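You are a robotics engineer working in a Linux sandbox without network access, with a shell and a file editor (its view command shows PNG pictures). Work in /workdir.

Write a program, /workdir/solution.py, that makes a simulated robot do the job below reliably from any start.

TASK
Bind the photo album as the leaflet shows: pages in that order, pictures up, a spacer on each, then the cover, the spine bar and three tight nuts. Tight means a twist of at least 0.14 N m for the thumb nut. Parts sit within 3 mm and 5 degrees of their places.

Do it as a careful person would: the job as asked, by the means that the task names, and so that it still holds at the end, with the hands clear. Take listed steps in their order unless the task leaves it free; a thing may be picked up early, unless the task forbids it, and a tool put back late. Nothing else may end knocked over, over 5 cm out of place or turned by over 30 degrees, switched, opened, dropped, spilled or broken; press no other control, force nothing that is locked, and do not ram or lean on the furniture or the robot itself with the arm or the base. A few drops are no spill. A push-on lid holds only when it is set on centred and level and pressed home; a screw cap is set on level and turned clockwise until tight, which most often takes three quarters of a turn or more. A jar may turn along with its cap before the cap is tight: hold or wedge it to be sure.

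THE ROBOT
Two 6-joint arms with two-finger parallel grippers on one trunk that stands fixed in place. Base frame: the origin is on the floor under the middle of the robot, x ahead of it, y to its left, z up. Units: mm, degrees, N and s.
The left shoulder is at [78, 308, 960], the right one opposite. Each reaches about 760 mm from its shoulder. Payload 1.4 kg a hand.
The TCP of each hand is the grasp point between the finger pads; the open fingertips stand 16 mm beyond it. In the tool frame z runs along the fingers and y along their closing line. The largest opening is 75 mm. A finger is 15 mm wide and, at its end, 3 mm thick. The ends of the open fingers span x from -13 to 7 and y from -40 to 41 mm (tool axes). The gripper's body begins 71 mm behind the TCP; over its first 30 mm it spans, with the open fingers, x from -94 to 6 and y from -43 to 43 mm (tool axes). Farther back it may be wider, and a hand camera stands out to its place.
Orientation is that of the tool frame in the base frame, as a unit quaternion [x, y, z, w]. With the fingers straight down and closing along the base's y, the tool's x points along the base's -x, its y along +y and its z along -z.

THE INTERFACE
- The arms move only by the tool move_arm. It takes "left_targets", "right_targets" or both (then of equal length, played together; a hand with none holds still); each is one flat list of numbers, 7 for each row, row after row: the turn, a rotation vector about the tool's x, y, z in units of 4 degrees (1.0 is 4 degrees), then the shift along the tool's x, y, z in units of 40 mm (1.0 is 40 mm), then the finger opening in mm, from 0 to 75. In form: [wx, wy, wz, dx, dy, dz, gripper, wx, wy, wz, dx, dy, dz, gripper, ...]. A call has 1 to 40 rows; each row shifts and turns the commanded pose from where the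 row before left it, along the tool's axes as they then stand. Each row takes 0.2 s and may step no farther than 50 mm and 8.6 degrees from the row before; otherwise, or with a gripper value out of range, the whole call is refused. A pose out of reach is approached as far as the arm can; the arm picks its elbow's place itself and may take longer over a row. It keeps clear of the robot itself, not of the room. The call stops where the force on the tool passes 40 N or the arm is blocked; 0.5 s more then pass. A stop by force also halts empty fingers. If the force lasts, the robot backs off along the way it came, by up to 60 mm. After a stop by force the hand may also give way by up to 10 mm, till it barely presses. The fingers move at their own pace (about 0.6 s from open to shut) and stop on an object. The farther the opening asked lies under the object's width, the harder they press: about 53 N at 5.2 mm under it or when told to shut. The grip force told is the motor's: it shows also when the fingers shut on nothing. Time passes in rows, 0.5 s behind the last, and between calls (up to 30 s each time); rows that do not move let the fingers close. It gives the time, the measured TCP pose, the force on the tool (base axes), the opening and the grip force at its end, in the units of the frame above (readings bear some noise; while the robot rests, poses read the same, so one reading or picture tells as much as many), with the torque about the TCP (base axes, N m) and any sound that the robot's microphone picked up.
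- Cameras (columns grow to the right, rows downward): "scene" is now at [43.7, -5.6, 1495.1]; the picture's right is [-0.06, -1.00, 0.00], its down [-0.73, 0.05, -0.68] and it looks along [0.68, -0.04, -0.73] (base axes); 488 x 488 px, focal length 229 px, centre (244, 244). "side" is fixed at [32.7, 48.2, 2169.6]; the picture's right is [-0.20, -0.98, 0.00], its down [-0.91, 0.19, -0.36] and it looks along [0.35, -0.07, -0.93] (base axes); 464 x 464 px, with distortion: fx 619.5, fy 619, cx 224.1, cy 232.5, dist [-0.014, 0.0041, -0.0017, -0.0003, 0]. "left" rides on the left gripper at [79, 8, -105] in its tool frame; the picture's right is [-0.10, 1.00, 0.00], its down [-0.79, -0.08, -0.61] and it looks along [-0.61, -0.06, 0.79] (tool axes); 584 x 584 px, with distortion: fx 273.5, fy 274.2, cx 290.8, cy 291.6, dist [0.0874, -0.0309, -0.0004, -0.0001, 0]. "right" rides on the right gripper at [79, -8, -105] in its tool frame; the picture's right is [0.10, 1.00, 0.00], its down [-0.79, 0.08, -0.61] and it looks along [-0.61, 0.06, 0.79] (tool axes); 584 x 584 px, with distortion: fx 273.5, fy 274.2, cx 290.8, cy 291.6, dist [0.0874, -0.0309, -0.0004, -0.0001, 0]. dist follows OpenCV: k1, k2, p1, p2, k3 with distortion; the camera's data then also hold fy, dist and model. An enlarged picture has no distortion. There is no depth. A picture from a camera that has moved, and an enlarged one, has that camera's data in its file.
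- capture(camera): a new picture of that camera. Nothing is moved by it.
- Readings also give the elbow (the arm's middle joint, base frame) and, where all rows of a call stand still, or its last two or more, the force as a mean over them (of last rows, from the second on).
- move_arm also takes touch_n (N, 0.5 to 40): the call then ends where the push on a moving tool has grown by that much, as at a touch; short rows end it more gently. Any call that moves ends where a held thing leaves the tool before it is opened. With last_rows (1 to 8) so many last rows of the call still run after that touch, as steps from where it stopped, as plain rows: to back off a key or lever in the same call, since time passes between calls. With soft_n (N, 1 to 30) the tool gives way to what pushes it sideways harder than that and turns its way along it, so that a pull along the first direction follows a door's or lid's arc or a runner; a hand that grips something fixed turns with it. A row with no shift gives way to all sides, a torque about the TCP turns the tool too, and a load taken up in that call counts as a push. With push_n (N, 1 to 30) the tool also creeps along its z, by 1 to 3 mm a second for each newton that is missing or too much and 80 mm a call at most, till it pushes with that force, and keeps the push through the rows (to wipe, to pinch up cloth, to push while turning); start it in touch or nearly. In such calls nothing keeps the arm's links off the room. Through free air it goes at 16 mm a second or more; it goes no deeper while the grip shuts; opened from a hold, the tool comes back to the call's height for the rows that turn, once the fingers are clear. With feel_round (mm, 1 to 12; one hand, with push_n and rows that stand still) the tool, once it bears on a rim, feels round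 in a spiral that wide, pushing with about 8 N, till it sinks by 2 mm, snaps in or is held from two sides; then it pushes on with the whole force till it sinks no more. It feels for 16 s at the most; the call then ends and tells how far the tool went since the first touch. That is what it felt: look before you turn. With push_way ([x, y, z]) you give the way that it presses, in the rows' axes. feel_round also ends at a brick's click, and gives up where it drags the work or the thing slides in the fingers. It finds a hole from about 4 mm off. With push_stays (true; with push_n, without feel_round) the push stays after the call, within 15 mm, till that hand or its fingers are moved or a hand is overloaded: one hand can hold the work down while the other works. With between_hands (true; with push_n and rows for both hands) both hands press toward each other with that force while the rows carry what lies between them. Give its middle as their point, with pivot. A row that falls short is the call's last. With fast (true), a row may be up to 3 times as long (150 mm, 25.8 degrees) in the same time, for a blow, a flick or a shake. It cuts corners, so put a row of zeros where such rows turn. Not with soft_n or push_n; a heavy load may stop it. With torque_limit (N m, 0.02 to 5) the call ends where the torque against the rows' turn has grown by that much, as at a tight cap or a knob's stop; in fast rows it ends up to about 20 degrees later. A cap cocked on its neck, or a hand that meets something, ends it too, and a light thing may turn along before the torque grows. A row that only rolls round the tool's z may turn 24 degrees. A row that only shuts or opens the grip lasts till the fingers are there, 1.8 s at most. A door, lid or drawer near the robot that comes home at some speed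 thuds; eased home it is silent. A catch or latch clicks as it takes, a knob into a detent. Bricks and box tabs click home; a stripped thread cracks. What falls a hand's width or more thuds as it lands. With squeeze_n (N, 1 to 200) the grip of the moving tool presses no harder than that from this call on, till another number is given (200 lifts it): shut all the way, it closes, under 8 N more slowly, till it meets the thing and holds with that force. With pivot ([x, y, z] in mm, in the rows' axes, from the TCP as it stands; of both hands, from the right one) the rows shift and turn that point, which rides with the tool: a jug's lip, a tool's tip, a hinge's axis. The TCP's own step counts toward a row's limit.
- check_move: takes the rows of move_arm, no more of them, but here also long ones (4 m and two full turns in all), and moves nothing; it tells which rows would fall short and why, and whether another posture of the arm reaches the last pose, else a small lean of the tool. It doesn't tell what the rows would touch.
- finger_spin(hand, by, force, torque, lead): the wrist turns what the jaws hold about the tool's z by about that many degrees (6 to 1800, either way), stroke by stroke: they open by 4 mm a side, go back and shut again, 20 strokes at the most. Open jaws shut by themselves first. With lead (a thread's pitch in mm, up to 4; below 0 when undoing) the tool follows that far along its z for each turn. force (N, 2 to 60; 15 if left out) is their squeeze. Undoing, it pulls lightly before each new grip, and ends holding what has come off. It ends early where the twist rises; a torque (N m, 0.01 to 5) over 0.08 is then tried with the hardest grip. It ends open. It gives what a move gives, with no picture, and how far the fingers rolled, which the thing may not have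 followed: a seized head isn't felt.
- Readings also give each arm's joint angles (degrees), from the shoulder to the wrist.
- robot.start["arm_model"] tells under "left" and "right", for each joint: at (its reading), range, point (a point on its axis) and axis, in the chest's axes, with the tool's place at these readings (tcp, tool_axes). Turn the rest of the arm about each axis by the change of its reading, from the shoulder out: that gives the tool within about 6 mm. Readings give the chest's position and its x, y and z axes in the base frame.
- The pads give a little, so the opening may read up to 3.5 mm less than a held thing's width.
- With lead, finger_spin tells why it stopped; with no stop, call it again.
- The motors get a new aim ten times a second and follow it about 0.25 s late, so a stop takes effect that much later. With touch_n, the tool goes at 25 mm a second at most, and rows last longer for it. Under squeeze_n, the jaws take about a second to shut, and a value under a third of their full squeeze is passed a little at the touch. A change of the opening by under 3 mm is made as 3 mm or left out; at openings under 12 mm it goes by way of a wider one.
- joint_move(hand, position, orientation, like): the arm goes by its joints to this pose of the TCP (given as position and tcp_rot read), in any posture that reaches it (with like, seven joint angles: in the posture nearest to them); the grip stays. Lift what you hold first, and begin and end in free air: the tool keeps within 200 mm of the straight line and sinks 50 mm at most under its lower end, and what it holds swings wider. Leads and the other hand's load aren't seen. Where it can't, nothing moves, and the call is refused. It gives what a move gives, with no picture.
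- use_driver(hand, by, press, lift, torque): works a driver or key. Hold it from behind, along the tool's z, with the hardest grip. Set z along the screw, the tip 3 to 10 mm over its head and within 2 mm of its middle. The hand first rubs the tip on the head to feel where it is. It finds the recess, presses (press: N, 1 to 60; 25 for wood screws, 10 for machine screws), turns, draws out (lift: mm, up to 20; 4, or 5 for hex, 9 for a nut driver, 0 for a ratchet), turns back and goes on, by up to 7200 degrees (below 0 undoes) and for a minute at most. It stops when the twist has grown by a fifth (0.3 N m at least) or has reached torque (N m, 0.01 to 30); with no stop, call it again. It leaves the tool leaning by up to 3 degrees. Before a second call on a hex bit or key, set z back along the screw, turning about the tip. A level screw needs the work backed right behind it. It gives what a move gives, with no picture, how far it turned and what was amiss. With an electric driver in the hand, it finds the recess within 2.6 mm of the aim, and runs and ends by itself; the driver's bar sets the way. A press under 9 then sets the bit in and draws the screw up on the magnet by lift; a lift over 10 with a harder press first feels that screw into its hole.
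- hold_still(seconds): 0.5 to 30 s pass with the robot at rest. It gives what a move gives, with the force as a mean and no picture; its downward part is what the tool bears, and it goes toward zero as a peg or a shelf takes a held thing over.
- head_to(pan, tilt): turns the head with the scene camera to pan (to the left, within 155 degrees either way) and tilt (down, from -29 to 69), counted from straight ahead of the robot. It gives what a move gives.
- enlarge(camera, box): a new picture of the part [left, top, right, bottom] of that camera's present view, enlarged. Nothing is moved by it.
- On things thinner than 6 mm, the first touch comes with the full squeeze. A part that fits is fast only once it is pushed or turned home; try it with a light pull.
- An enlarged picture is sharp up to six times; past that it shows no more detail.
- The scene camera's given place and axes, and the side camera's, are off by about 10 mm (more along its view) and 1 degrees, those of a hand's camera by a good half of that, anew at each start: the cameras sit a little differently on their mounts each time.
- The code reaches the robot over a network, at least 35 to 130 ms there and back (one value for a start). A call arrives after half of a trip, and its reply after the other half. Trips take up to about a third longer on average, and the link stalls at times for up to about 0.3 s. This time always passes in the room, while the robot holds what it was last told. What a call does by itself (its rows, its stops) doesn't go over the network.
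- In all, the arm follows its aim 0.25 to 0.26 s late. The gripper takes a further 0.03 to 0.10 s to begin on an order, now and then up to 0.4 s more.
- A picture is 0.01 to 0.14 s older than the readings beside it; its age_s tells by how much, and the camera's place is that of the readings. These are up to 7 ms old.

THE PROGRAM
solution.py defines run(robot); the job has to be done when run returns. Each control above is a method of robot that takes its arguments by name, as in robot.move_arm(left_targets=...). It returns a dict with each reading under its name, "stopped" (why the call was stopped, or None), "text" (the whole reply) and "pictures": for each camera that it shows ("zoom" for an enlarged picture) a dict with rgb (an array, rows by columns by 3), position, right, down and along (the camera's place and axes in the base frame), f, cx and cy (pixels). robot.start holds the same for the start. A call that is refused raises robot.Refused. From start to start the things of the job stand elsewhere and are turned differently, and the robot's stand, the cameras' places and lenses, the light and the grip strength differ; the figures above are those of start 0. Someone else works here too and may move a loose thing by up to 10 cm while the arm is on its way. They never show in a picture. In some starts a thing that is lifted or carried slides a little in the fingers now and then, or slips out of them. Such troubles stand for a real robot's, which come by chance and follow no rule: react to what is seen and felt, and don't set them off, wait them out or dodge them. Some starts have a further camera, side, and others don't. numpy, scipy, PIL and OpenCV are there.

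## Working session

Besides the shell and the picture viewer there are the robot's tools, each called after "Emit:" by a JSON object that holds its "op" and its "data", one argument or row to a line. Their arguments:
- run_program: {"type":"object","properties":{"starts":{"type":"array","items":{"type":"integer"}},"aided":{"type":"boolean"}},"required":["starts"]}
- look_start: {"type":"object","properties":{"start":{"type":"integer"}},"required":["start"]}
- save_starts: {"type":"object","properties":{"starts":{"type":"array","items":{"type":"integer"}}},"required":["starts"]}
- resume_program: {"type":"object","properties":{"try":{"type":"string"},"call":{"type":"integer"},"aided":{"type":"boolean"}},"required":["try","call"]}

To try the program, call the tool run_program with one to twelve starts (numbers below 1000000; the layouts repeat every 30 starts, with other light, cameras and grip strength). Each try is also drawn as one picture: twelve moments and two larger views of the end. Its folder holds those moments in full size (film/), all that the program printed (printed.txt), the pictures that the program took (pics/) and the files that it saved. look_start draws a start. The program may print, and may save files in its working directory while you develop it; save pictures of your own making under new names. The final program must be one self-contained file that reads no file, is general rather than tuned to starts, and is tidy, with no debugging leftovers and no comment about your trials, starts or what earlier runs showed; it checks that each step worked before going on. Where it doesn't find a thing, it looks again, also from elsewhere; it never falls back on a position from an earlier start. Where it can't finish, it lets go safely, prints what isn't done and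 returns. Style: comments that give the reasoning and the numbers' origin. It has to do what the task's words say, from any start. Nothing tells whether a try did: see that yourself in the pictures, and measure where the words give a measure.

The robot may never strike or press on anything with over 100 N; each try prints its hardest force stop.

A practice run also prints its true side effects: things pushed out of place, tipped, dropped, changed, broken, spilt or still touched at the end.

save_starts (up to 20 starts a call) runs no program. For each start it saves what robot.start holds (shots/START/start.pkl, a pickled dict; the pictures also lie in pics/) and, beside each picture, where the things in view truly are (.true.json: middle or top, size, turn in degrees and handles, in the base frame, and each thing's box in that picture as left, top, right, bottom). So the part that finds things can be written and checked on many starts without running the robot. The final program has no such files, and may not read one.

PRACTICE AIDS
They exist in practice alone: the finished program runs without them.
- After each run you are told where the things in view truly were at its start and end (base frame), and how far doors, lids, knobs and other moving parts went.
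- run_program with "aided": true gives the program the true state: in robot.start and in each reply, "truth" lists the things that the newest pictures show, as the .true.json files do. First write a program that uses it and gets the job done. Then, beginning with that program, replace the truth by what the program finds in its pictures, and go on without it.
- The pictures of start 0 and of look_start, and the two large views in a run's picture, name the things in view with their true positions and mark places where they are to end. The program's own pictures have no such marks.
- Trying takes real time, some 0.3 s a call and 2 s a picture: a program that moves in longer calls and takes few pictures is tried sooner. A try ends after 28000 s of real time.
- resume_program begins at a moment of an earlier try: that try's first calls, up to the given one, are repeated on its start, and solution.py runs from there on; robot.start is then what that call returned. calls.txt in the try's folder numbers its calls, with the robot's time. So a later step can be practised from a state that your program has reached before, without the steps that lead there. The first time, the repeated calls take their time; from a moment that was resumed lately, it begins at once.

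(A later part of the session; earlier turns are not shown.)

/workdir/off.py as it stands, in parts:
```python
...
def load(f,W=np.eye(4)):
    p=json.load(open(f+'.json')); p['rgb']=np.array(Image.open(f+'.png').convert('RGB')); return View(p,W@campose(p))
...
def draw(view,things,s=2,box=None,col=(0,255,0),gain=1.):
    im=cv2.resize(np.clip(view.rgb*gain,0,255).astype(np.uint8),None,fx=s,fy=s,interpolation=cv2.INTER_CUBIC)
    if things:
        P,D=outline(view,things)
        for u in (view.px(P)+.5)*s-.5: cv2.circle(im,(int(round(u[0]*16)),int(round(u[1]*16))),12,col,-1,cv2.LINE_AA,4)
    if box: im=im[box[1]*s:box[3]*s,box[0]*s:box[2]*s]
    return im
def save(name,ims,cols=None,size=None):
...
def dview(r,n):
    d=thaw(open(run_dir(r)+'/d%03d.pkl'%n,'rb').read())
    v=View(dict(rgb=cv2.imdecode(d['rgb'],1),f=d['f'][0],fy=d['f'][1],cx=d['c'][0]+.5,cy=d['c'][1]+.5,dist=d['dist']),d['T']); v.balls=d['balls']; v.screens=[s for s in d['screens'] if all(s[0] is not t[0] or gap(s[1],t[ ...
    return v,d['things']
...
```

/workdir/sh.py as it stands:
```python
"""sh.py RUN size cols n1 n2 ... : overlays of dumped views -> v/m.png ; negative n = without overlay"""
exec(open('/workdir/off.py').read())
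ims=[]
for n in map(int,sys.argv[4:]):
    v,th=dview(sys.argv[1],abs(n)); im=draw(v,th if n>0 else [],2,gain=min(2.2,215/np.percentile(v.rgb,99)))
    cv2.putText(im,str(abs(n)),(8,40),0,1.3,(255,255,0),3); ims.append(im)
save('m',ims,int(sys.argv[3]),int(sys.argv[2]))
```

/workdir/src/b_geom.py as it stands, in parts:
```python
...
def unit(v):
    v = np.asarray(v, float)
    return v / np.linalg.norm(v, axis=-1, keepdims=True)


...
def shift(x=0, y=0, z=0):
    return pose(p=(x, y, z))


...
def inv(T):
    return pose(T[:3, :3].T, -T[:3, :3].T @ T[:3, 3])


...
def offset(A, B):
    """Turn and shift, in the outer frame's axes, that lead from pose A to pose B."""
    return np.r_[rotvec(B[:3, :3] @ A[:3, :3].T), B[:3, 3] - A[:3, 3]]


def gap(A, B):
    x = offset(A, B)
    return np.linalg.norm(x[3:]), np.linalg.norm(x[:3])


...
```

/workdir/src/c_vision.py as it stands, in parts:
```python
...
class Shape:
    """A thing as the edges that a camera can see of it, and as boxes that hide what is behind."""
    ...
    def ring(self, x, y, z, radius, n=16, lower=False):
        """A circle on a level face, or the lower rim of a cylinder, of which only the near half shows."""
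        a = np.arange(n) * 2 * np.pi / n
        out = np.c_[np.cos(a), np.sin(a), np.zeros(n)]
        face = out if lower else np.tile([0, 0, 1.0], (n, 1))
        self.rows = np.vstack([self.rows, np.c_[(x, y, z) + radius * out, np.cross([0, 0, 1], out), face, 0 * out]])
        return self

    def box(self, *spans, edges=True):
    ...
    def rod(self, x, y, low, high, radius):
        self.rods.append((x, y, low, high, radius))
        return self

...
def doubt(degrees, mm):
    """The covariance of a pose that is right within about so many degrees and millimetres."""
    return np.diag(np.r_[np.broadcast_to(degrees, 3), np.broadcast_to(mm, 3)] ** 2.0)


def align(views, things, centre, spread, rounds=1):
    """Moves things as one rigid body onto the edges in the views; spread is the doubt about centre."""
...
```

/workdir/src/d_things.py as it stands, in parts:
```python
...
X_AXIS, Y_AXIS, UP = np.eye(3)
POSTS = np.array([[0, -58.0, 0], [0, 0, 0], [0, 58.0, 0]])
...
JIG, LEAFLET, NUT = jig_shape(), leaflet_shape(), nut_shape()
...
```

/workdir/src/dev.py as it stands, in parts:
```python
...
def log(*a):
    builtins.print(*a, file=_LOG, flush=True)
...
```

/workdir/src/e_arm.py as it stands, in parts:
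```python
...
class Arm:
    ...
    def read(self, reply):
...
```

```bash
cd /workdir; cat > st.py <<'EOF'
import sys,glob,re
for d in sorted(glob.glob('/workdir/runs/%s*'%sys.argv[1])):
    out=[];cur=None
    for l in open(d+'/log.txt'):
        if l.startswith('=== PART'): cur=dict(n=l.split()[3][:2],it=[],pl='',low=''); out.append(cur)
        elif cur is not None:
            if l.startswith('   in '):
                k=int(l.split()[1])
                if k==0: cur['it'].append(0)
                cur['it'][-1]=k
            elif l.startswith('placed'): cur['pl']='%.2f'%float(l.split()[-1])
            elif l.startswith('low '): cur['low']=l.split()[1]
    print(d[-7:],' '.join('%s%s/%s/%s'%(c['n'],','.join(map(str,c['it'])),c['low'],c['pl'][1:]) for c in out))
EOF
python st.py 033; for s in 30 31 49 53; do echo "== $s"; ./lg 033_start$s | grep -v TEXT | awk '/CHECKPOINT ready/{n++} /CHECKPOINT p0/{n++} n==1' | cut -c1-200; done; ./lg 033_start49 | tail -14 | cut -c1-200; python -c "
import json;print(json.load(open('/workdir/shots/0/pics/000_scene.true.json'))[:1] if 0 else open(__import__('glob').glob('/workdir/shots/*/**/*scene*.true.json',recursive=True)[0]).read()[:700])"
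```

```text
start30 pa2/17/.22 sp//
start31 pa3/17/.41 sp1/11/.67 pa2/16/.16 sp1/16/.53 pa2/20/.30 sp2/25/.41 pa2/24/.45 sp2/40/
start33 pa2/19/.36 sp3/13/.64 pa5/13/.37 sp2/16/.73 pa2/19/.37 sp1/24/.41 pa2/24/.49 sp//
start35 pa3/15/.32 sp//
start36 pa2/18/.38 sp1/11/.32 pa2/13/.24 sp1/16/.68 pa7/17/.38 sp1/21/.26 pa5/24/.60 sp8/28/.63 pa2/24/.23 sp1/32/.75 pa3/27/.38 sp1/36/.54 co2/32/.37 sp2/38/.43
start37 pa2/18/.48 sp//
start39 pa2/16/.40 sp1/11/.26 pa3/15/.35 sp9/17/.56 pa3/17/.55 sp2/24/.29 pa2/23/.25 sp2/23/.61 pa2/26/.37 sp7/43/
start43 
start47 pa2/18/.41 sp//
start49 pa3/17/.47 sp2/14/.51 pa//
start53 pa3/14/.62 sp1/12/.62 pa2/12/.36 sp3/16/.71 pa2/16/.41 sp2/22/.64 pa5/23/.46 sp1/24/.40 pa3/22/.40 sp1/27/.30 pa3/28/.37 sp2/32/.30 co2/33/.42 sp2/38/.24
start58 
== 30
CHECKPOINT ready call 40 real 74
nuts [(array([-202.,  -12.]), np.float64(0.59)), (array([-136.,   52.]), np.float64(0.53)), (array([-128.,  -48.]), np.float64(0.43))]
  locate nut [0.55] [ 0.   -0.    0.    0.72  0.46  0.  ] [0.01 0.01 0.01 0.34 0.29 0.1 ] #44
  locate nut [0.69] [-0.    0.    0.    1.68  0.51  0.  ] [0.01 0.01 0.01 0.3  0.27 0.1 ] #45
  locate nut [0.62] [ 0.    0.    0.    3.62 -0.72  0.  ] [0.01 0.01 0.01 0.34 0.32 0.1 ] #46
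NUTS [array([-201.28,  -11.54,  -40.  ]), array([-134.32,   52.51,  -40.  ]), array([-124.38,  -48.72,  -40.  ])]
relay [-134.32   52.51  -40.  ] left 8.0 15 7 [-43.47 -11.65  10.  ] -> [-240.   50.  -40.] 8.0 30
  fix left 0.69 [ 0.16  0.07  0.14  1.47 -1.59  1.24] [0.35 0.34 0.12 0.2  0.37 0.63] #47
  locate nut [0.56] [ 0.01  0.   -0.   -0.96  0.42  0.56] [0.29 0.29 0.01 0.22 0.08 0.85] #48
at grasp [-0.02 -0.18  0.06  0.78  0.11 -0.15] [-0.4  1.8  1.4]
shut 19.0 15.6 [-0.49 -0.2  -0.07  1.52 -1.95 -0.1 ] [-3.6  4.8  1.3]
  locate nut [0.72] [-0.03  0.02 -0.    2.82 -0.76  1.42] [0.96 0.98 0.01 0.18 0.18 1.32] #49
nut lifted 19.0 [-10.69  -1.38  19.58]
  locate nut [0.53] [ 0.   -0.    0.    0.36 -0.55 -0.  ] [0.01 0.01 0.01 0.32 0.26 0.1 ] #50
relay [-124.38  -48.72  -40.  ] left 5.0 -15 9 [-43.47  11.65  10.  ] -> [-265.    0.  -40.] 8.0 45
  fix left 0.73 [ 0.07 -0.17  0.07  1.22 -0.11  0.04] [0.31 0.25 0.11 0.21 0.6  0.81] #51
  locate nut [0.55] [ 0.01 -0.01  0.   -0.35  0.5  -0.02] [0.29 0.29 0.01 0.24 0.35 1.31] #52
at grasp [-0.07  0.18 -0.24 -0.45 -0.92  0.62] [-4.   6.9  2.3]
shut 19.6 16.1 [-0.04 -0.07 -0.09  1.32 -1.38  2.45] [ 3.7 -6.6 -0.1]
  locate nut [0.] [-0.   -0.    0.    1.74 -1.6   0.01] [1.   1.   0.01 3.   3.   3.  ] #53
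nut lifted 19.6 [-7.8  -2.31 22.85]
  locate nut [0.52] [ 0.    0.    0.    1.79 -0.36  0.  ] [0.01 0.01 0.01 0.32 0.26 0.1 ] #54
== 31
CHECKPOINT ready call 40 real 94
nuts [(array([-154.,  106.]), np.float64(0.59)), (array([-286.,  286.]), np.float64(0.58)), (array([-138.,   50.]), np.float64(0.57))]
  locate nut [0.5] [ 0.   -0.    0.   -0.69  0.15 -0.  ] [0.01 0.01 0.01 0.33 0.28 0.1 ] #44
  locate nut [0.59] [ 0.   -0.   -0.   -0.09 -0.88 -0.  ] [0.01 0.01 0.01 0.25 0.23 0.1 ] #45
  locate nut [0.56] [-0.   -0.    0.   -0.18 -1.12 -0.  ] [0.01 0.01 0.01 0.31 0.28 0.1 ] #46
NUTS [array([-154.69,  106.15,  -40.  ]), array([-286.09,  285.12,  -40.  ]), array([-138.18,   48.88,  -40.  ])]
relay [-154.69  106.15  -40.  ] left 8.0 -75 0 [ 0.  0. 45.] -> [-190.   25.  -40.] 8.0 -75
  fix left 0.7 [0.33 0.16 0.07 0.58 1.54 0.45] [0.06 0.06 0.07 0.2  0.26 0.19] #47
  locate nut [0.62] [ 0.04  0.02 -0.   -0.62  0.44  0.09] [0.28 0.28 0.01 0.16 0.75 0.49] #48
at grasp [-0.36 -0.01 -0.07 -0.29 -0.82 -0.07] [-0.6 -1.2  4. ]
shut 18.9 16.3 [-0.4   0.07 -0.22 -1.03 -0.12 -1.04] [-0.2 -0.1  0.6]
  locate nut [0.76] [-0.28  0.44 -0.   -1.   -0.32 -0.55] [0.55 0.58 0.01 0.21 1.09 0.28] #49
nut lifted 18.9 [-8.65 -0.07 18.08]
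  locate nut [0.49] [-0.   -0.    0.    0.58  0.85  0.  ] [0.01 0.01 0.01 0.32 0.27 0.1 ] #50
relay [-138.18   48.88  -40.  ] left 8.0 30 5 [-38.97 -22.5   10.  ] -> [-190.  100.  -40.] 8.0 60
  fix left 0.76 [ 0.16 -0.47 -0.08  2.38  1.71  1.6 ] [0.35 0.38 0.1  0.18 0.56 0.61] #51
  locate nut [0.53] [ 0.01 -0.    0.   -0.69  0.49  0.64] [0.29 0.29 0.01 0.16 0.16 0.84] #52
at grasp [ 0.53  0.07 -0.06  0.19  1.84  0.76] [ 1.5 -1.3 -1.4]
shut 18.9 15.5 [ 0.72  0.17 -0.21 -0.85  2.77  0.75] [ 0.3 -1.5  0.4]
  locate nut [0.71] [ 0.13  0.2   0.   -1.83  2.23  1.49] [0.88 0.8  0.01 0.13 0.12 0.87] #53
nut lifted 18.9 [-4.95  0.15 20.14]
  locate nut [0.44] [ 0.   -0.    0.   -0.66 -1.12 -0.  ] [0.01 0.01 0.01 0.35 0.27 0.1 ] #54
== 49
CHECKPOINT ready call 40 real 119
nuts [(array([-158.,   68.]), np.float64(0.62)), (array([-226.,  -72.]), np.float64(0.61)), (array([-248.,  266.]), np.float64(0.6))]
  locate nut [0.57] [ 0.    0.    0.    0.71 -0.07  0.  ] [0.01 0.01 0.01 0.28 0.24 0.1 ] #44
  locate nut [0.5] [-0.   -0.    0.   -0.98 -0.12 -0.  ] [0.01 0.01 0.01 0.27 0.23 0.1 ] #45
  locate nut [0.45] [-0.   -0.   -0.    0.14 -0.71 -0.  ] [0.01 0.01 0.01 0.25 0.24 0.1 ] #46
NUTS [array([-157.29,   67.93,  -40.  ]), array([-226.98,  -72.12,  -40.  ]), array([-247.86,  265.29,  -40.  ])]
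relay [-157.29   67.93  -40.  ] left 8.0 30 0 [ 0.  0. 45.] -> [-190. -125.  -40.] 8.0 -60
  fix left 0.66 [-0.25  0.54 -0.01 -1.82 -0.75  1.09] [0.09 0.07 0.15 0.47 0.44 0.22] #47
  locate nut [0.61] [-0.03  0.05  0.   -0.02  0.44  0.07] [0.28 0.28 0.01 0.71 0.36 0.52] #48
at grasp [-0.03 -0.08  0.07  0.04  0.27  0.16] [ 0.4 -0.6  3.3]
shut 18.7 17.3 [ 0.05 -0.16  0.29 -0.09  0.86 -0.55] [-0.3 -0.5  0.8]
  locate nut [0.72] [-0.14 -0.11 -0.   -0.07  0.84 -0.6 ] [0.58 0.56 0.01 0.93 0.49 0.3 ] #49
nut lifted 18.7 [-8.48 -0.01 18.6 ]
  locate nut [0.56] [ 0.   -0.    0.    2.26  2.53  0.  ] [0.01 0.01 0.01 0.28 0.23 0.1 ] #50
== 53
CHECKPOINT ready call 40 real 80
nuts [(array([-148.,  114.]), np.float64(0.58)), (array([-288.,  232.]), np.float64(0.57)), (array([-228.,  -14.]), np.float64(0.56))]
  locate nut [0.6] [-0.    0.   -0.   -0.01 -0.68 -0.  ] [0.01 0.01 0.01 0.23 0.21 0.1 ] #44
  locate nut [0.58] [-0.   -0.   -0.   -1.1  -0.73 -0.  ] [0.01 0.01 0.01 0.17 0.18 0.1 ] #45
  locate nut [0.55] [-0.    0.    0.    0.57 -0.3   0.  ] [0.01 0.01 0.01 0.21 0.19 0.1 ] #46
NUTS [array([-148.01,  113.32,  -40.  ]), array([-289.1 ,  231.27,  -40.  ]), array([-227.43,  -14.3 ,  -40.  ])]
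relay [-148.01  113.32  -40.  ] left 8.0 -90 0 [ 0.  0. 45.] -> [-190.  -75.  -40.] 8.0 -75
  fix left 0.55 [-0.07 -0.14  0.11 -0.44 -0.18  0.03] [0.07 0.07 0.08 0.22 0.27 0.19] #47
  locate nut [0.54] [ 0.02 -0.01  0.   -0.39  0.07  0.25] [0.28 0.29 0.01 0.1  0.8  0.51] #48
at grasp [-0.06  0.16 -0.2  -0.76 -0.25  0.11] [ 0.3  0.4 -2.2]
shut 19.2 15.1 [ 0.02  0.09 -0.28  1.56 -0.36  2.28] [2.1 0.5 0.1]
  locate nut [0.75] [-0.03  0.09 -0.    1.07 -0.26  0.68] [0.58 0.61 0.01 0.21 1.42 0.38] #49
nut lifted 19.2 [-8.41  0.06 19.82]
  locate nut [0.55] [-0.   -0.    0.   -2.54  1.98 -0.  ] [0.01 0.01 0.01 0.23 0.2  0.1 ] #50
    ~~~~~^^^^^^^^^^^^^^
  File "solution.py", line 1606, in steps
    stack(bench, part)
    ~~~~~^^^^^^^^^^^^^
  File "solution.py", line 1337, in stack
    fetch(bench, bench.right, part, FORE_EDGE)
    ~~~~~^^^^^^^^^^^^^^^^^^^^^^^^^^^^^^^^^^^^^
  File "solution.py", line 1217, in fetch
    bench.travel(arm, shift(*approach) @ part.T @ grip)
    ~~~~~~~~~~~~^^^^^^^^^^^^^^^^^^^^^^^^^^^^^^^^^^^^^^^
  File "solution.py", line 936, in travel
    raise Trouble(f'the {arm.side} arm was stopped on its way')
<run_path>.Trouble: the right arm was stopped on its way
 #77
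{"time_s": 0.0, "things": [{"name": "purple album page", "centre": [420.0, -345.0, 824.0], "size": [153.0, 170.0, 5.0], "yaw": 90.0, "tilt": 91, "foot_top_z": [748.0, 901.0], "box": [301, 221, 322, 275]}, {"name": "spacer strip", "centre": [430.0, 73.0, 756.0], "size": [22.0, 170.0, 3.0], "yaw": -90.0, "tilt": 0, "foot_top_z": [755.0, 758.0], "box": [201, 249, 208, 287]}, {"name": "blue album page", "centre": [420.0, -447.0, 824.0], "size": [153.0, 170.0, 5.0], "yaw": 90.0, "tilt": 91, "foot_top_z": [748.0, 901.0], "box": [325, 218, 349, 271]}, {"name": "spacer strip", "centre": [430.0, 117.0, 756.0], "size": [22.0, 170.0, 3.0], "yaw": -90.0, "tilt": 0, "foot_top_z": [755.0, 758.0], "box": [
```

```bash
cd /workdir; rm -f v/m.png; python sh.py 033_start53 400 4 233 234 239 240 241 242 249 250 251 252 253 -231
```

```text
(no output)
```

View /workdir/v/m.png

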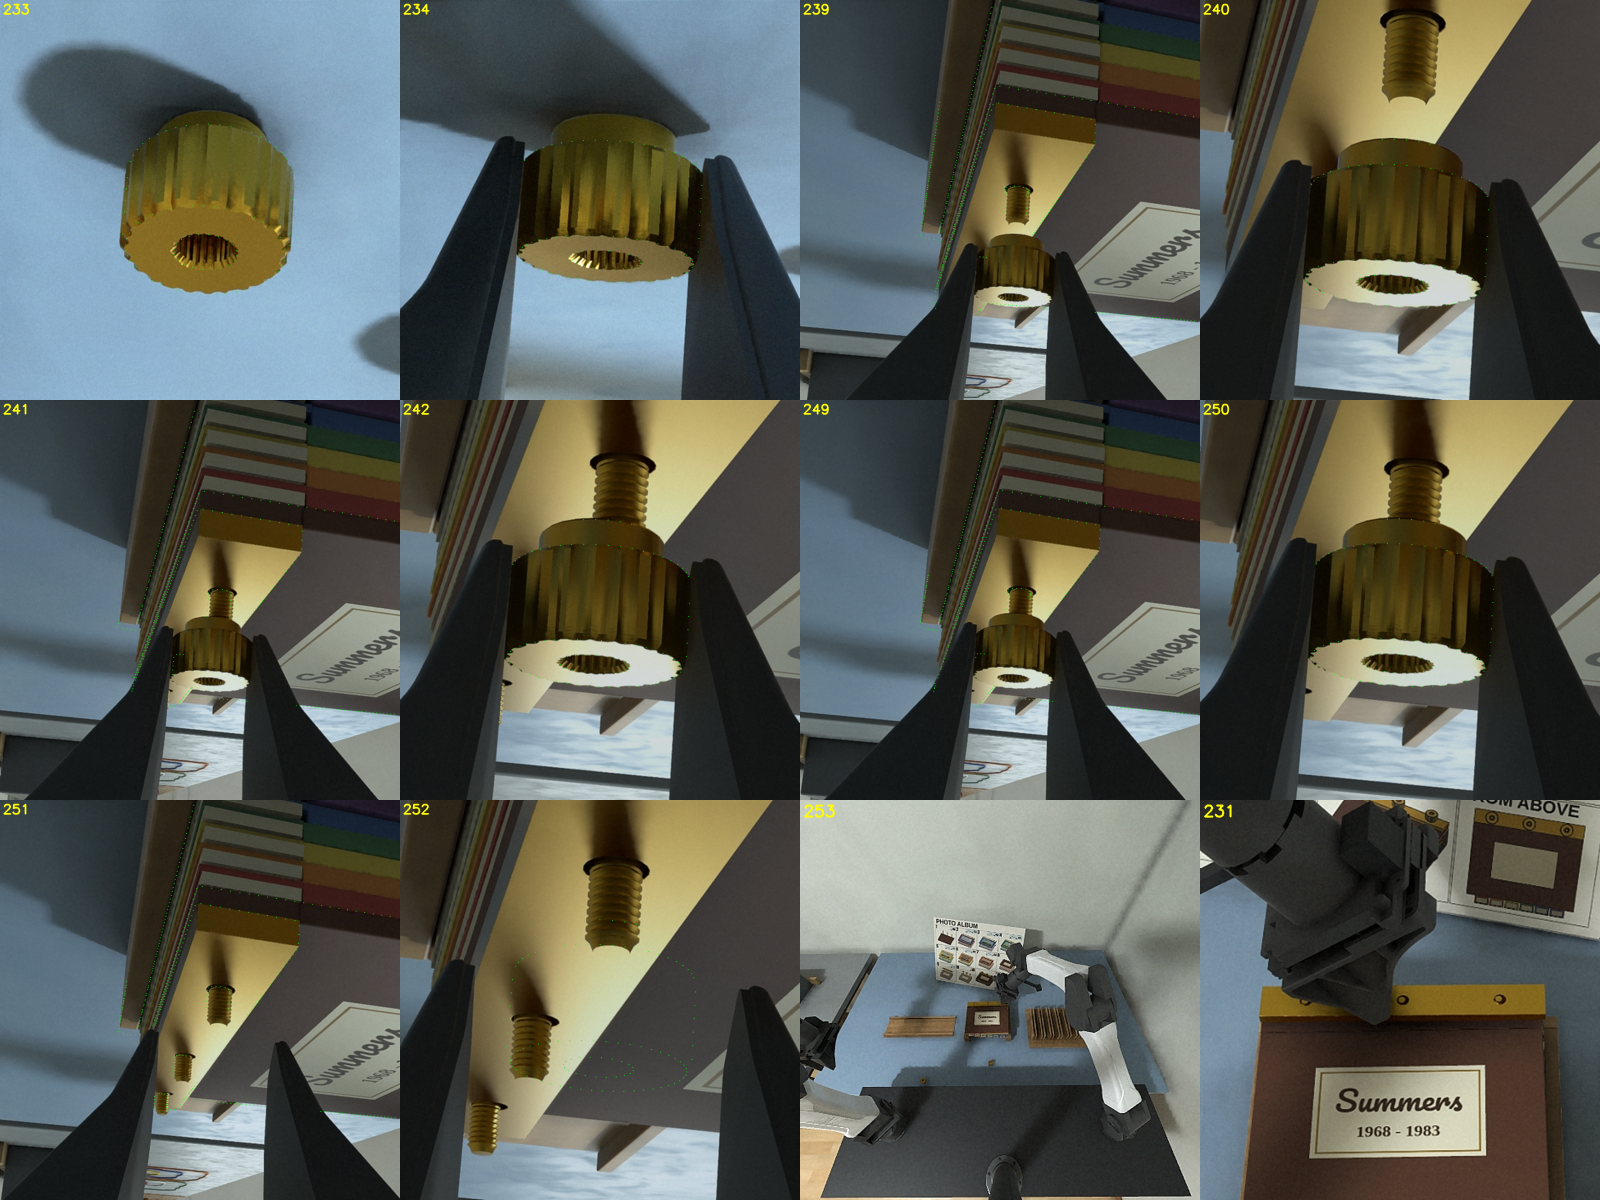

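```bash
cd /workdir; ./lg 033_start36 | grep -v TEXT | awk '/=== NUT/{n++} n>=2' | grep -E "===|fasten|peck|nut at|stroke" | sed 's/stopped in row \(.\).*measured one/STOP\1/' | awk '/^stroke/{printf "\ns%s %s h%s %s %s",$2,$3,$4,$(NF-1),$NF; next} /nut at/{printf "  z=%s",$NF; next} {printf "\n%s",$0}' | cut -c1-150; echo; ls runs/033_start36/film; rm -f v/m.png; N=$(ls runs/033_start36/d*.pkl | wc -l); python sh.py 033_start36 520 3 $N $((N-1)) $((N-2))
```

```text
=== NUT [0. 0. 0.] clock 804.8 call 767
fasten [0. 0. 0.] left 27.5 -92.5 [-214.91    0.48  -40.  ] 8.0 -75  z=]  z=53.97]
peck 0 [-0.95  0.1  47.29] [-4.9  4.2 -0.2]  z=47.02]
s0 None h-93 19.1 16.8  z=43.37]
s1 None h-92 19.1 17.5
s2 None h-92 18.9 16.8
s3 None h-92 18.9 16.9  z=42.44]
s4 None h-92 18.9 16.5
s5 None h-92 18.4 34.4
s6 None h-92 18.6 39.7  z=41.16]
s7 None h-92 18.4 40.5  z=41.03]
s8 None h-92 18.4 45.9  z=40.53]
s9 None h-92 18.4 46.0  z=]
s10 None h-92 18.4 59.1  z=39.65]
s11 None h-92 18.4 59.0  z=39.44]
s12 None h-92 18.4 59.2  z=39.15]
s13 None h-92 18.2 59.1  z=38.76]
s14 None h-92 18.4 58.6  z=38.51]
s15 None h-92 18.2 59.4  z=38.22]
s16 None h-92 18.4 59.3  z=37.65]
s17 None h-92 18.4 59.0  z=37.49]
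s18 STOP3 h13 18.4 59.2  z=37.21]
s19 STOP3 h19 18.6 58.4  z=37.13]
=== NUT [ 0. 58.  0.] clock 1435.0 call 959
fasten [ 0. 58.  0.] left 35.0 -85.0 [-50.16 501.21 -40.58] 8.0 30  z=]  z=58.14]
peck 0 [ 0.22  0.07 45.78] [-3.   3.3  1.1]  z=]
s0 None h-84 19.1 16.7  z=43.77]
s1 None h-84 19.1 16.8
s2 None h-84 18.9 16.6
s3 None h-84 18.9 17.1  z=42.86]
s4 None h-84 18.9 17.4
s5 None h-84 18.9 15.9
s6 None h-83 18.6 35.1  z=41.79]
s7 None h-84 18.6 35.2  z=41.19]
s8 None h-84 18.4 40.8  z=41.13]
s9 None h-84 18.4 46.4  z=40.91]
s10 None h-83 18.4 46.2  z=40.42]
s11 None h-84 18.4 59.0  z=39.97]
s12 None h-84 18.4 58.9  z=39.88]
s13 None h-84 18.4 58.6  z=39.44]
s14 None h-83 18.4 58.9  z=39.01]
s15 None h-83 18.4 58.6  z=38.95]
s16 None h-84 18.4 59.1  z=38.42]
s17 None h-83 18.4 59.0  z=38.25]
s18 STOP1 h-65 18.4 58.9  z=37.91]
s19 STOP4 h10 18.4 58.9  z=37.71]

00_0s.png
01_47s.png
02_106s.png
03_165s.png
04_262s.png
05_413s.png
06_644s.png
07_838s.png
08_1037s.png
09_1213s.png
10_1494s.png
11_1746s.png
```

View /workdir/v/m.png

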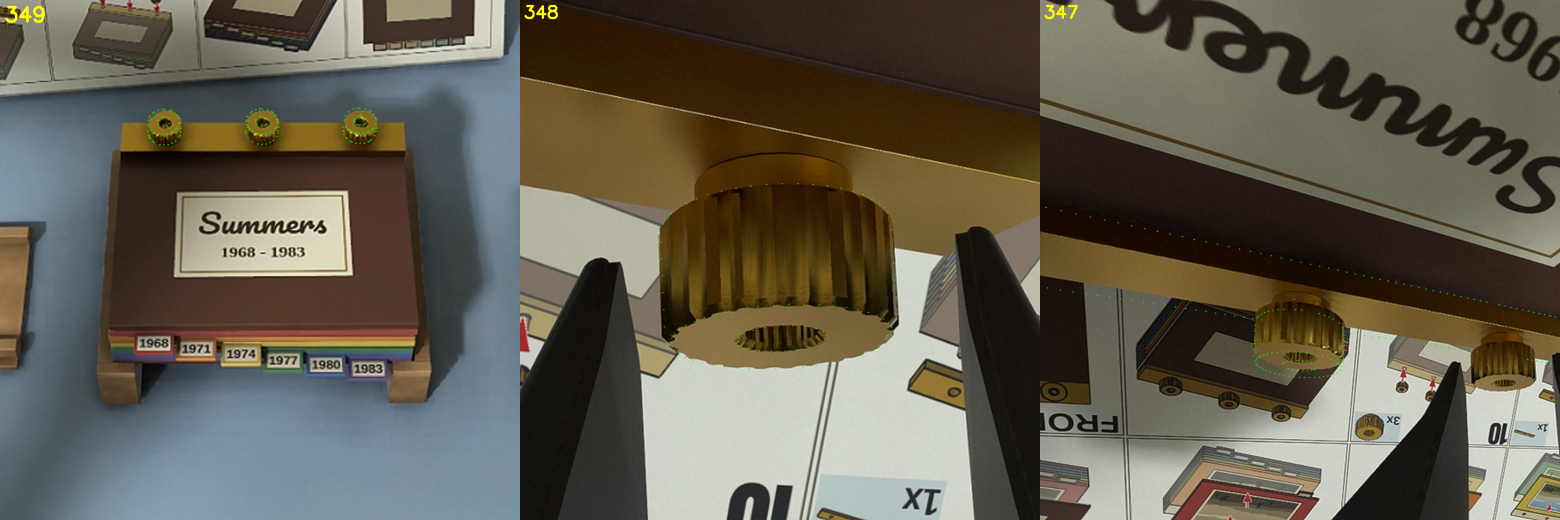

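View /workdir/runs/033_start36/film.png

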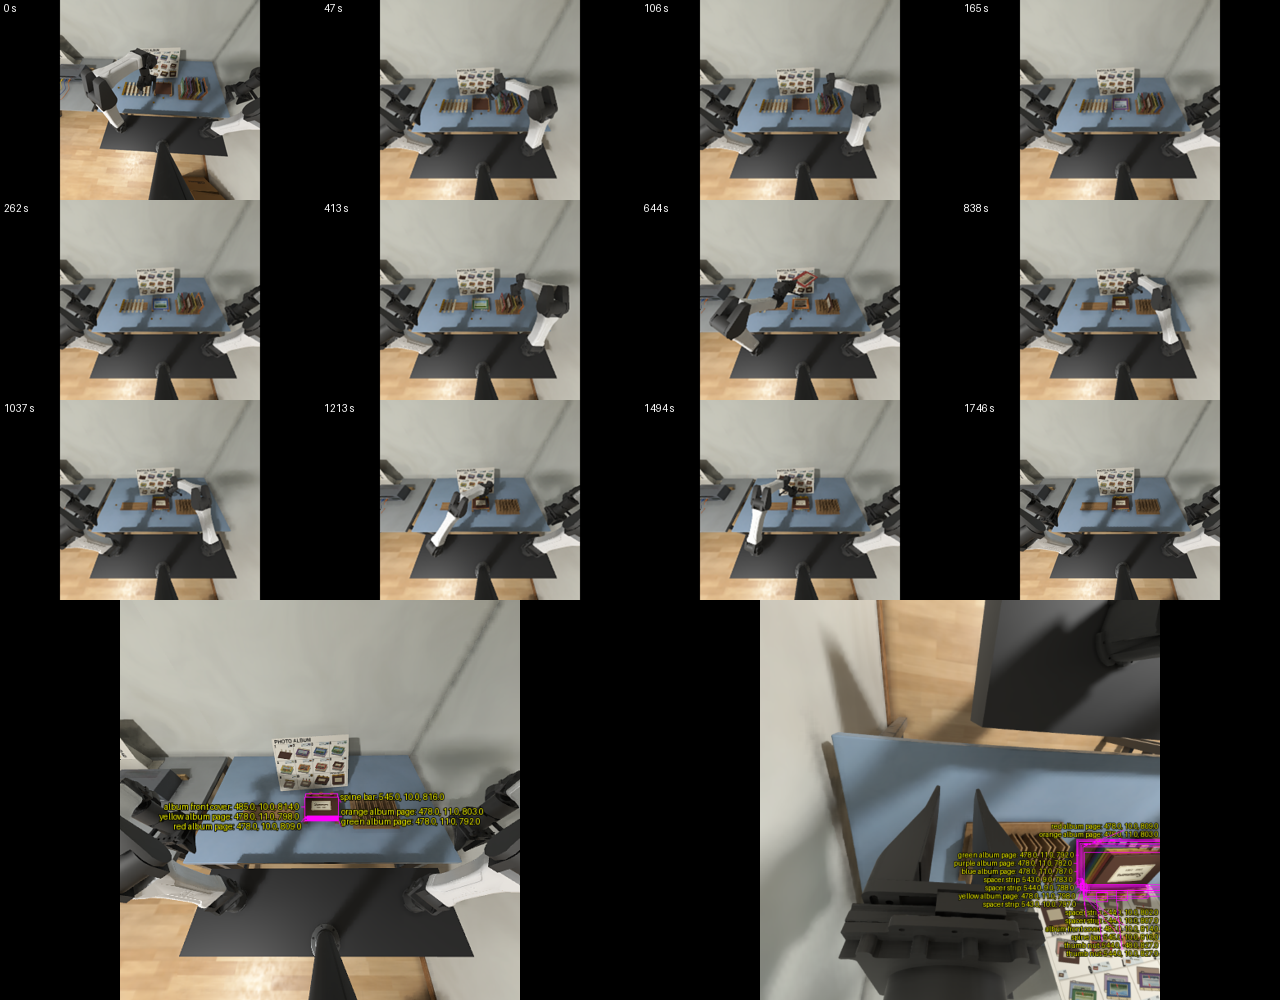

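```bash
cd /workdir; ./lg 033_start36 | grep -v TEXT | awk '/=== NUT/{n++} n>=1' | grep -B5 -A4 -E "^peck" | grep -oE "(fix [a-z]+|locate nut|peck|stroke|#[0-9]+)" | tr '\n' ' '; rm -f v/m.png; python sh.py 033_start53 780 2 -240 -252
```

```text
locate nut #236 fix right #237 locate nut #238 peck fix right #239 locate nut #240 stroke locate nut #272 fix left #273 locate nut #274 peck fix left #275 locate nut #276 stroke locate nut #312 fix left #313 locate nut #314 peck fix left #315 locate nut #316 stroke 
```

View /workdir/v/m.png

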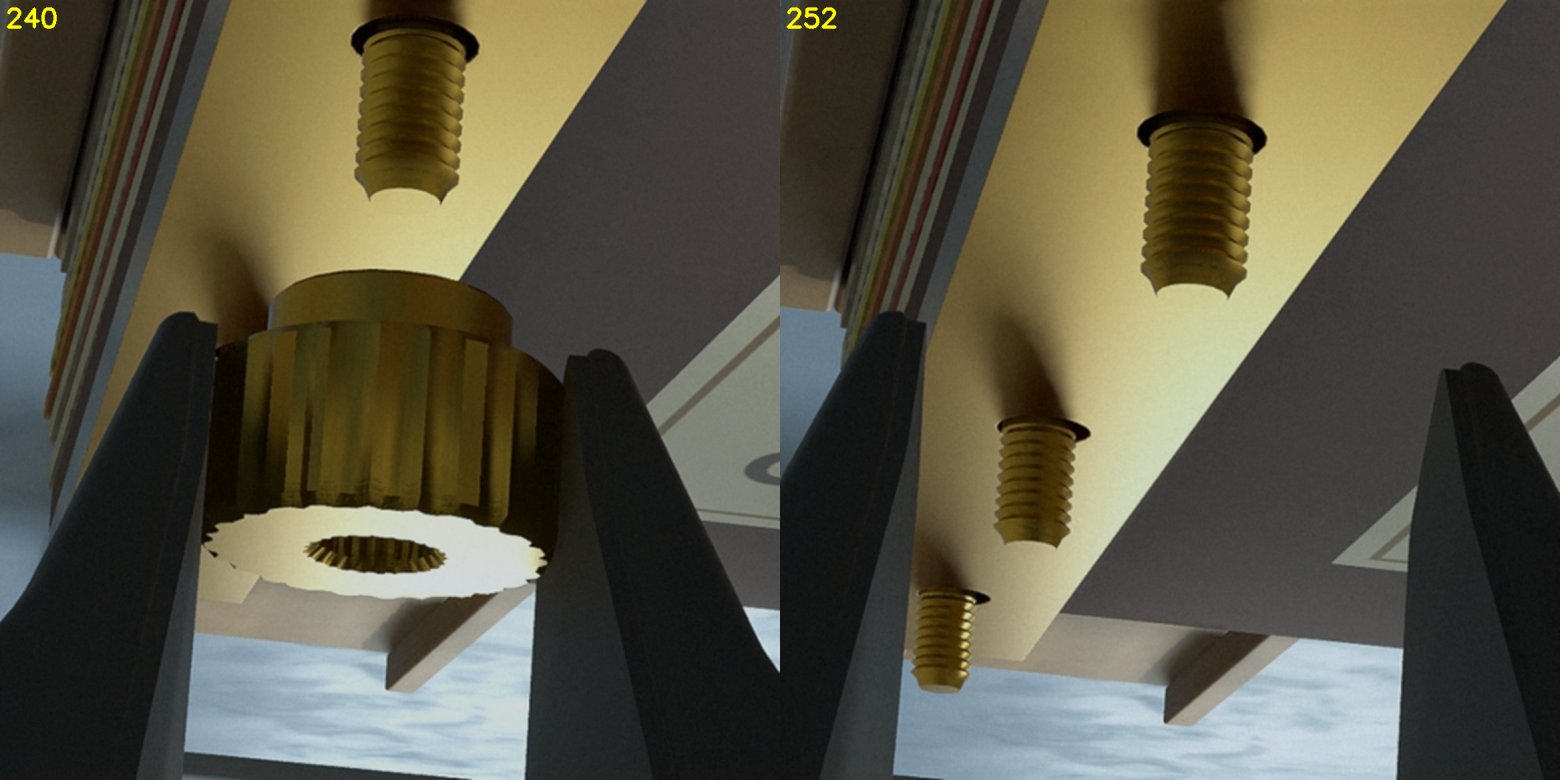

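```bash
cd /workdir; cat > t.py <<'EOF'
exec(open('/workdir/off.py').read())
END=Shape().rod(0,0,0.3,7.5,2.8).ring(0,0,9.2,2.0,n=16).ring(0,0,0,3.5,n=24).box((-2,2),(-2,2),(0,8),edges=False)
ims=[]
for run,n,k,bound in (('033_start36',235,0,0),('033_start36',237,0,0),('033_start36',271,1,1),('033_start36',273,1,1),('033_start36',275,1,1),('033_start36',311,2,2),('033_start36',313,2,2),('033_start36',315,2,2),('033_start53',235,0,0),('033_start53',239,0,0),('033_start53',249,0,0)):
    v,_=dview(run,n); c,th=dview(run,n+1)
    v.screens=[s for s in v.screens if s[0] is NUT and s[1][2,3]>42]
    marks=[(NUT,shift(*p+40*UP)) if i<bound else (END,shift(*p+(41 if not bound else 40.3)*UP)) for i,p in enumerate(POSTS)]
    post=POSTS[k]+45*UP
    fit=align([v],marks,post,doubt(0.3,2),rounds=2)
    # the close view, with the camera put right
    c.T=inv(fit.move)@v.T if gap(v.T,c.T)[0]<8 else c.T
    c.screens=[];
    f2=align([c],[(NUT,c.T@inv(dview(run,n+1)[0].T)@th[0][1])],post,doubt((1,1,.01),1.5),rounds=2); N=f2.move@c.T@inv(dview(run,n+1)[0].T)@th[0][1]
    c.screens=[(NUT,N)]
    d=unit((post-c.eye)*(1,1,0)); S=doubt(.01,1.5); S[3:,3:]-=np.outer(d,d)*1.49**2
    f3=align([c],[marks[k]],post,S,rounds=2)
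    P=(f3.move@marks[k][1])[:3,3]
    print(n,round(fit.quality,2),offset(shift(*post),fit.move@shift(*post)),np.diag(fit.spread)[3:]**.5,'nut',N[:3,3]-POSTS[k],'post',round(f3.quality,2),P-POSTS[k], 'cross %.2f along %.2f'%((N[:3,3]-P)@np.cross(UP,d),(N[:3,3]-P)@d))
    if n in (273,275,313,239,249,237): ims+=[draw(v,[(s,fit.move@T) for s,T in marks],2),draw(c,[(NUT,N),(END,f3.move@marks[k][1])],2)]
save('m',ims,4,390)
EOF
rm -f v/m.png; python t.py
```

```text
235 0.53 [ 0.11 -0.   -0.02  0.71 -0.12  0.42] [0.15 1.36 0.69] nut [-2.5  -1.   72.65] post 0.0 [ 0.  0. 41.] cross 2.49 along -1.04
237 0.64 [ 0.    0.    0.    0.    0.24 -0.64] [0.16 1.67 0.74] nut [ 0.4   0.26 60.37] post 0.53 [ 0.13 -0.   40.89] cross -0.27 along 0.26
271 0.55 [ 0.25  0.05 -0.1   1.66  0.89 -2.81] [0.31 0.1  0.22] nut [-3.35  1.03 76.7 ] post 0.0 [ 0.   0.  40.3] cross 2.24 along -2.70
273 0.63 [ 0.25  0.06 -0.09  1.88  0.76 -2.33] [0.33 0.11 0.17] nut [-1.64 -1.28 56.31] post 0.6 [ 0.02 -0.05 40.14] cross -0.45 along -2.02
275 0.65 [ 0.27  0.06 -0.1   1.44  1.   -3.55] [0.34 0.11 0.17] nut [-1.26 -0.99 50.55] post 0.72 [ 0.03 -0.06 40.06] cross -0.32 along -1.55
311 0.61 [ 0.14  0.03 -0.01  1.51  1.71 -2.29] [0.32 0.08 0.27] nut [-1.27 -0.28 74.99] post 0.0 [ 0.   0.  40.3] cross 0.43 along -1.22
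313 0.63 [ 0.03  0.02  0.05  1.13  0.55 -2.63] [0.37 0.08 0.23] nut [-1.29 -0.99 60.76] post 0.69 [ 0.04 -0.04 41.87] cross -0.13 along -1.62
315 0.68 [ 0.05  0.04 -0.    0.51  0.5  -2.44] [0.48 0.09 0.25] nut [-0.    0.13 46.24] post 0.59 [ 0.14 -0.24 40.01] cross 0.39 along 0.06
235 0.62 [-0.02  0.    0.08 -0.03  0.61  1.41] [0.27 1.26 0.71] nut [ 0.56 -0.86 68.86] post 0.0 [ 0.  0. 41.] cross -0.39 along -0.95
239 0.54 [ 0.02  0.01 -0.01 -0.13 -0.79 -0.25] [0.3  1.46 0.68] nut [-0.66  1.55 54.72] post 0.63 [-0.59 -0.13 39.31] cross -0.25 along 1.66
249 0.55 [ 0.01 -0.   -0.09 -0.54 -1.   -1.68] [0.32 1.48 0.64] nut [ 0.41  0.66 49.07] post 0.81 [-0.04 -0.01 40.93] cross -0.58 along 0.56
```

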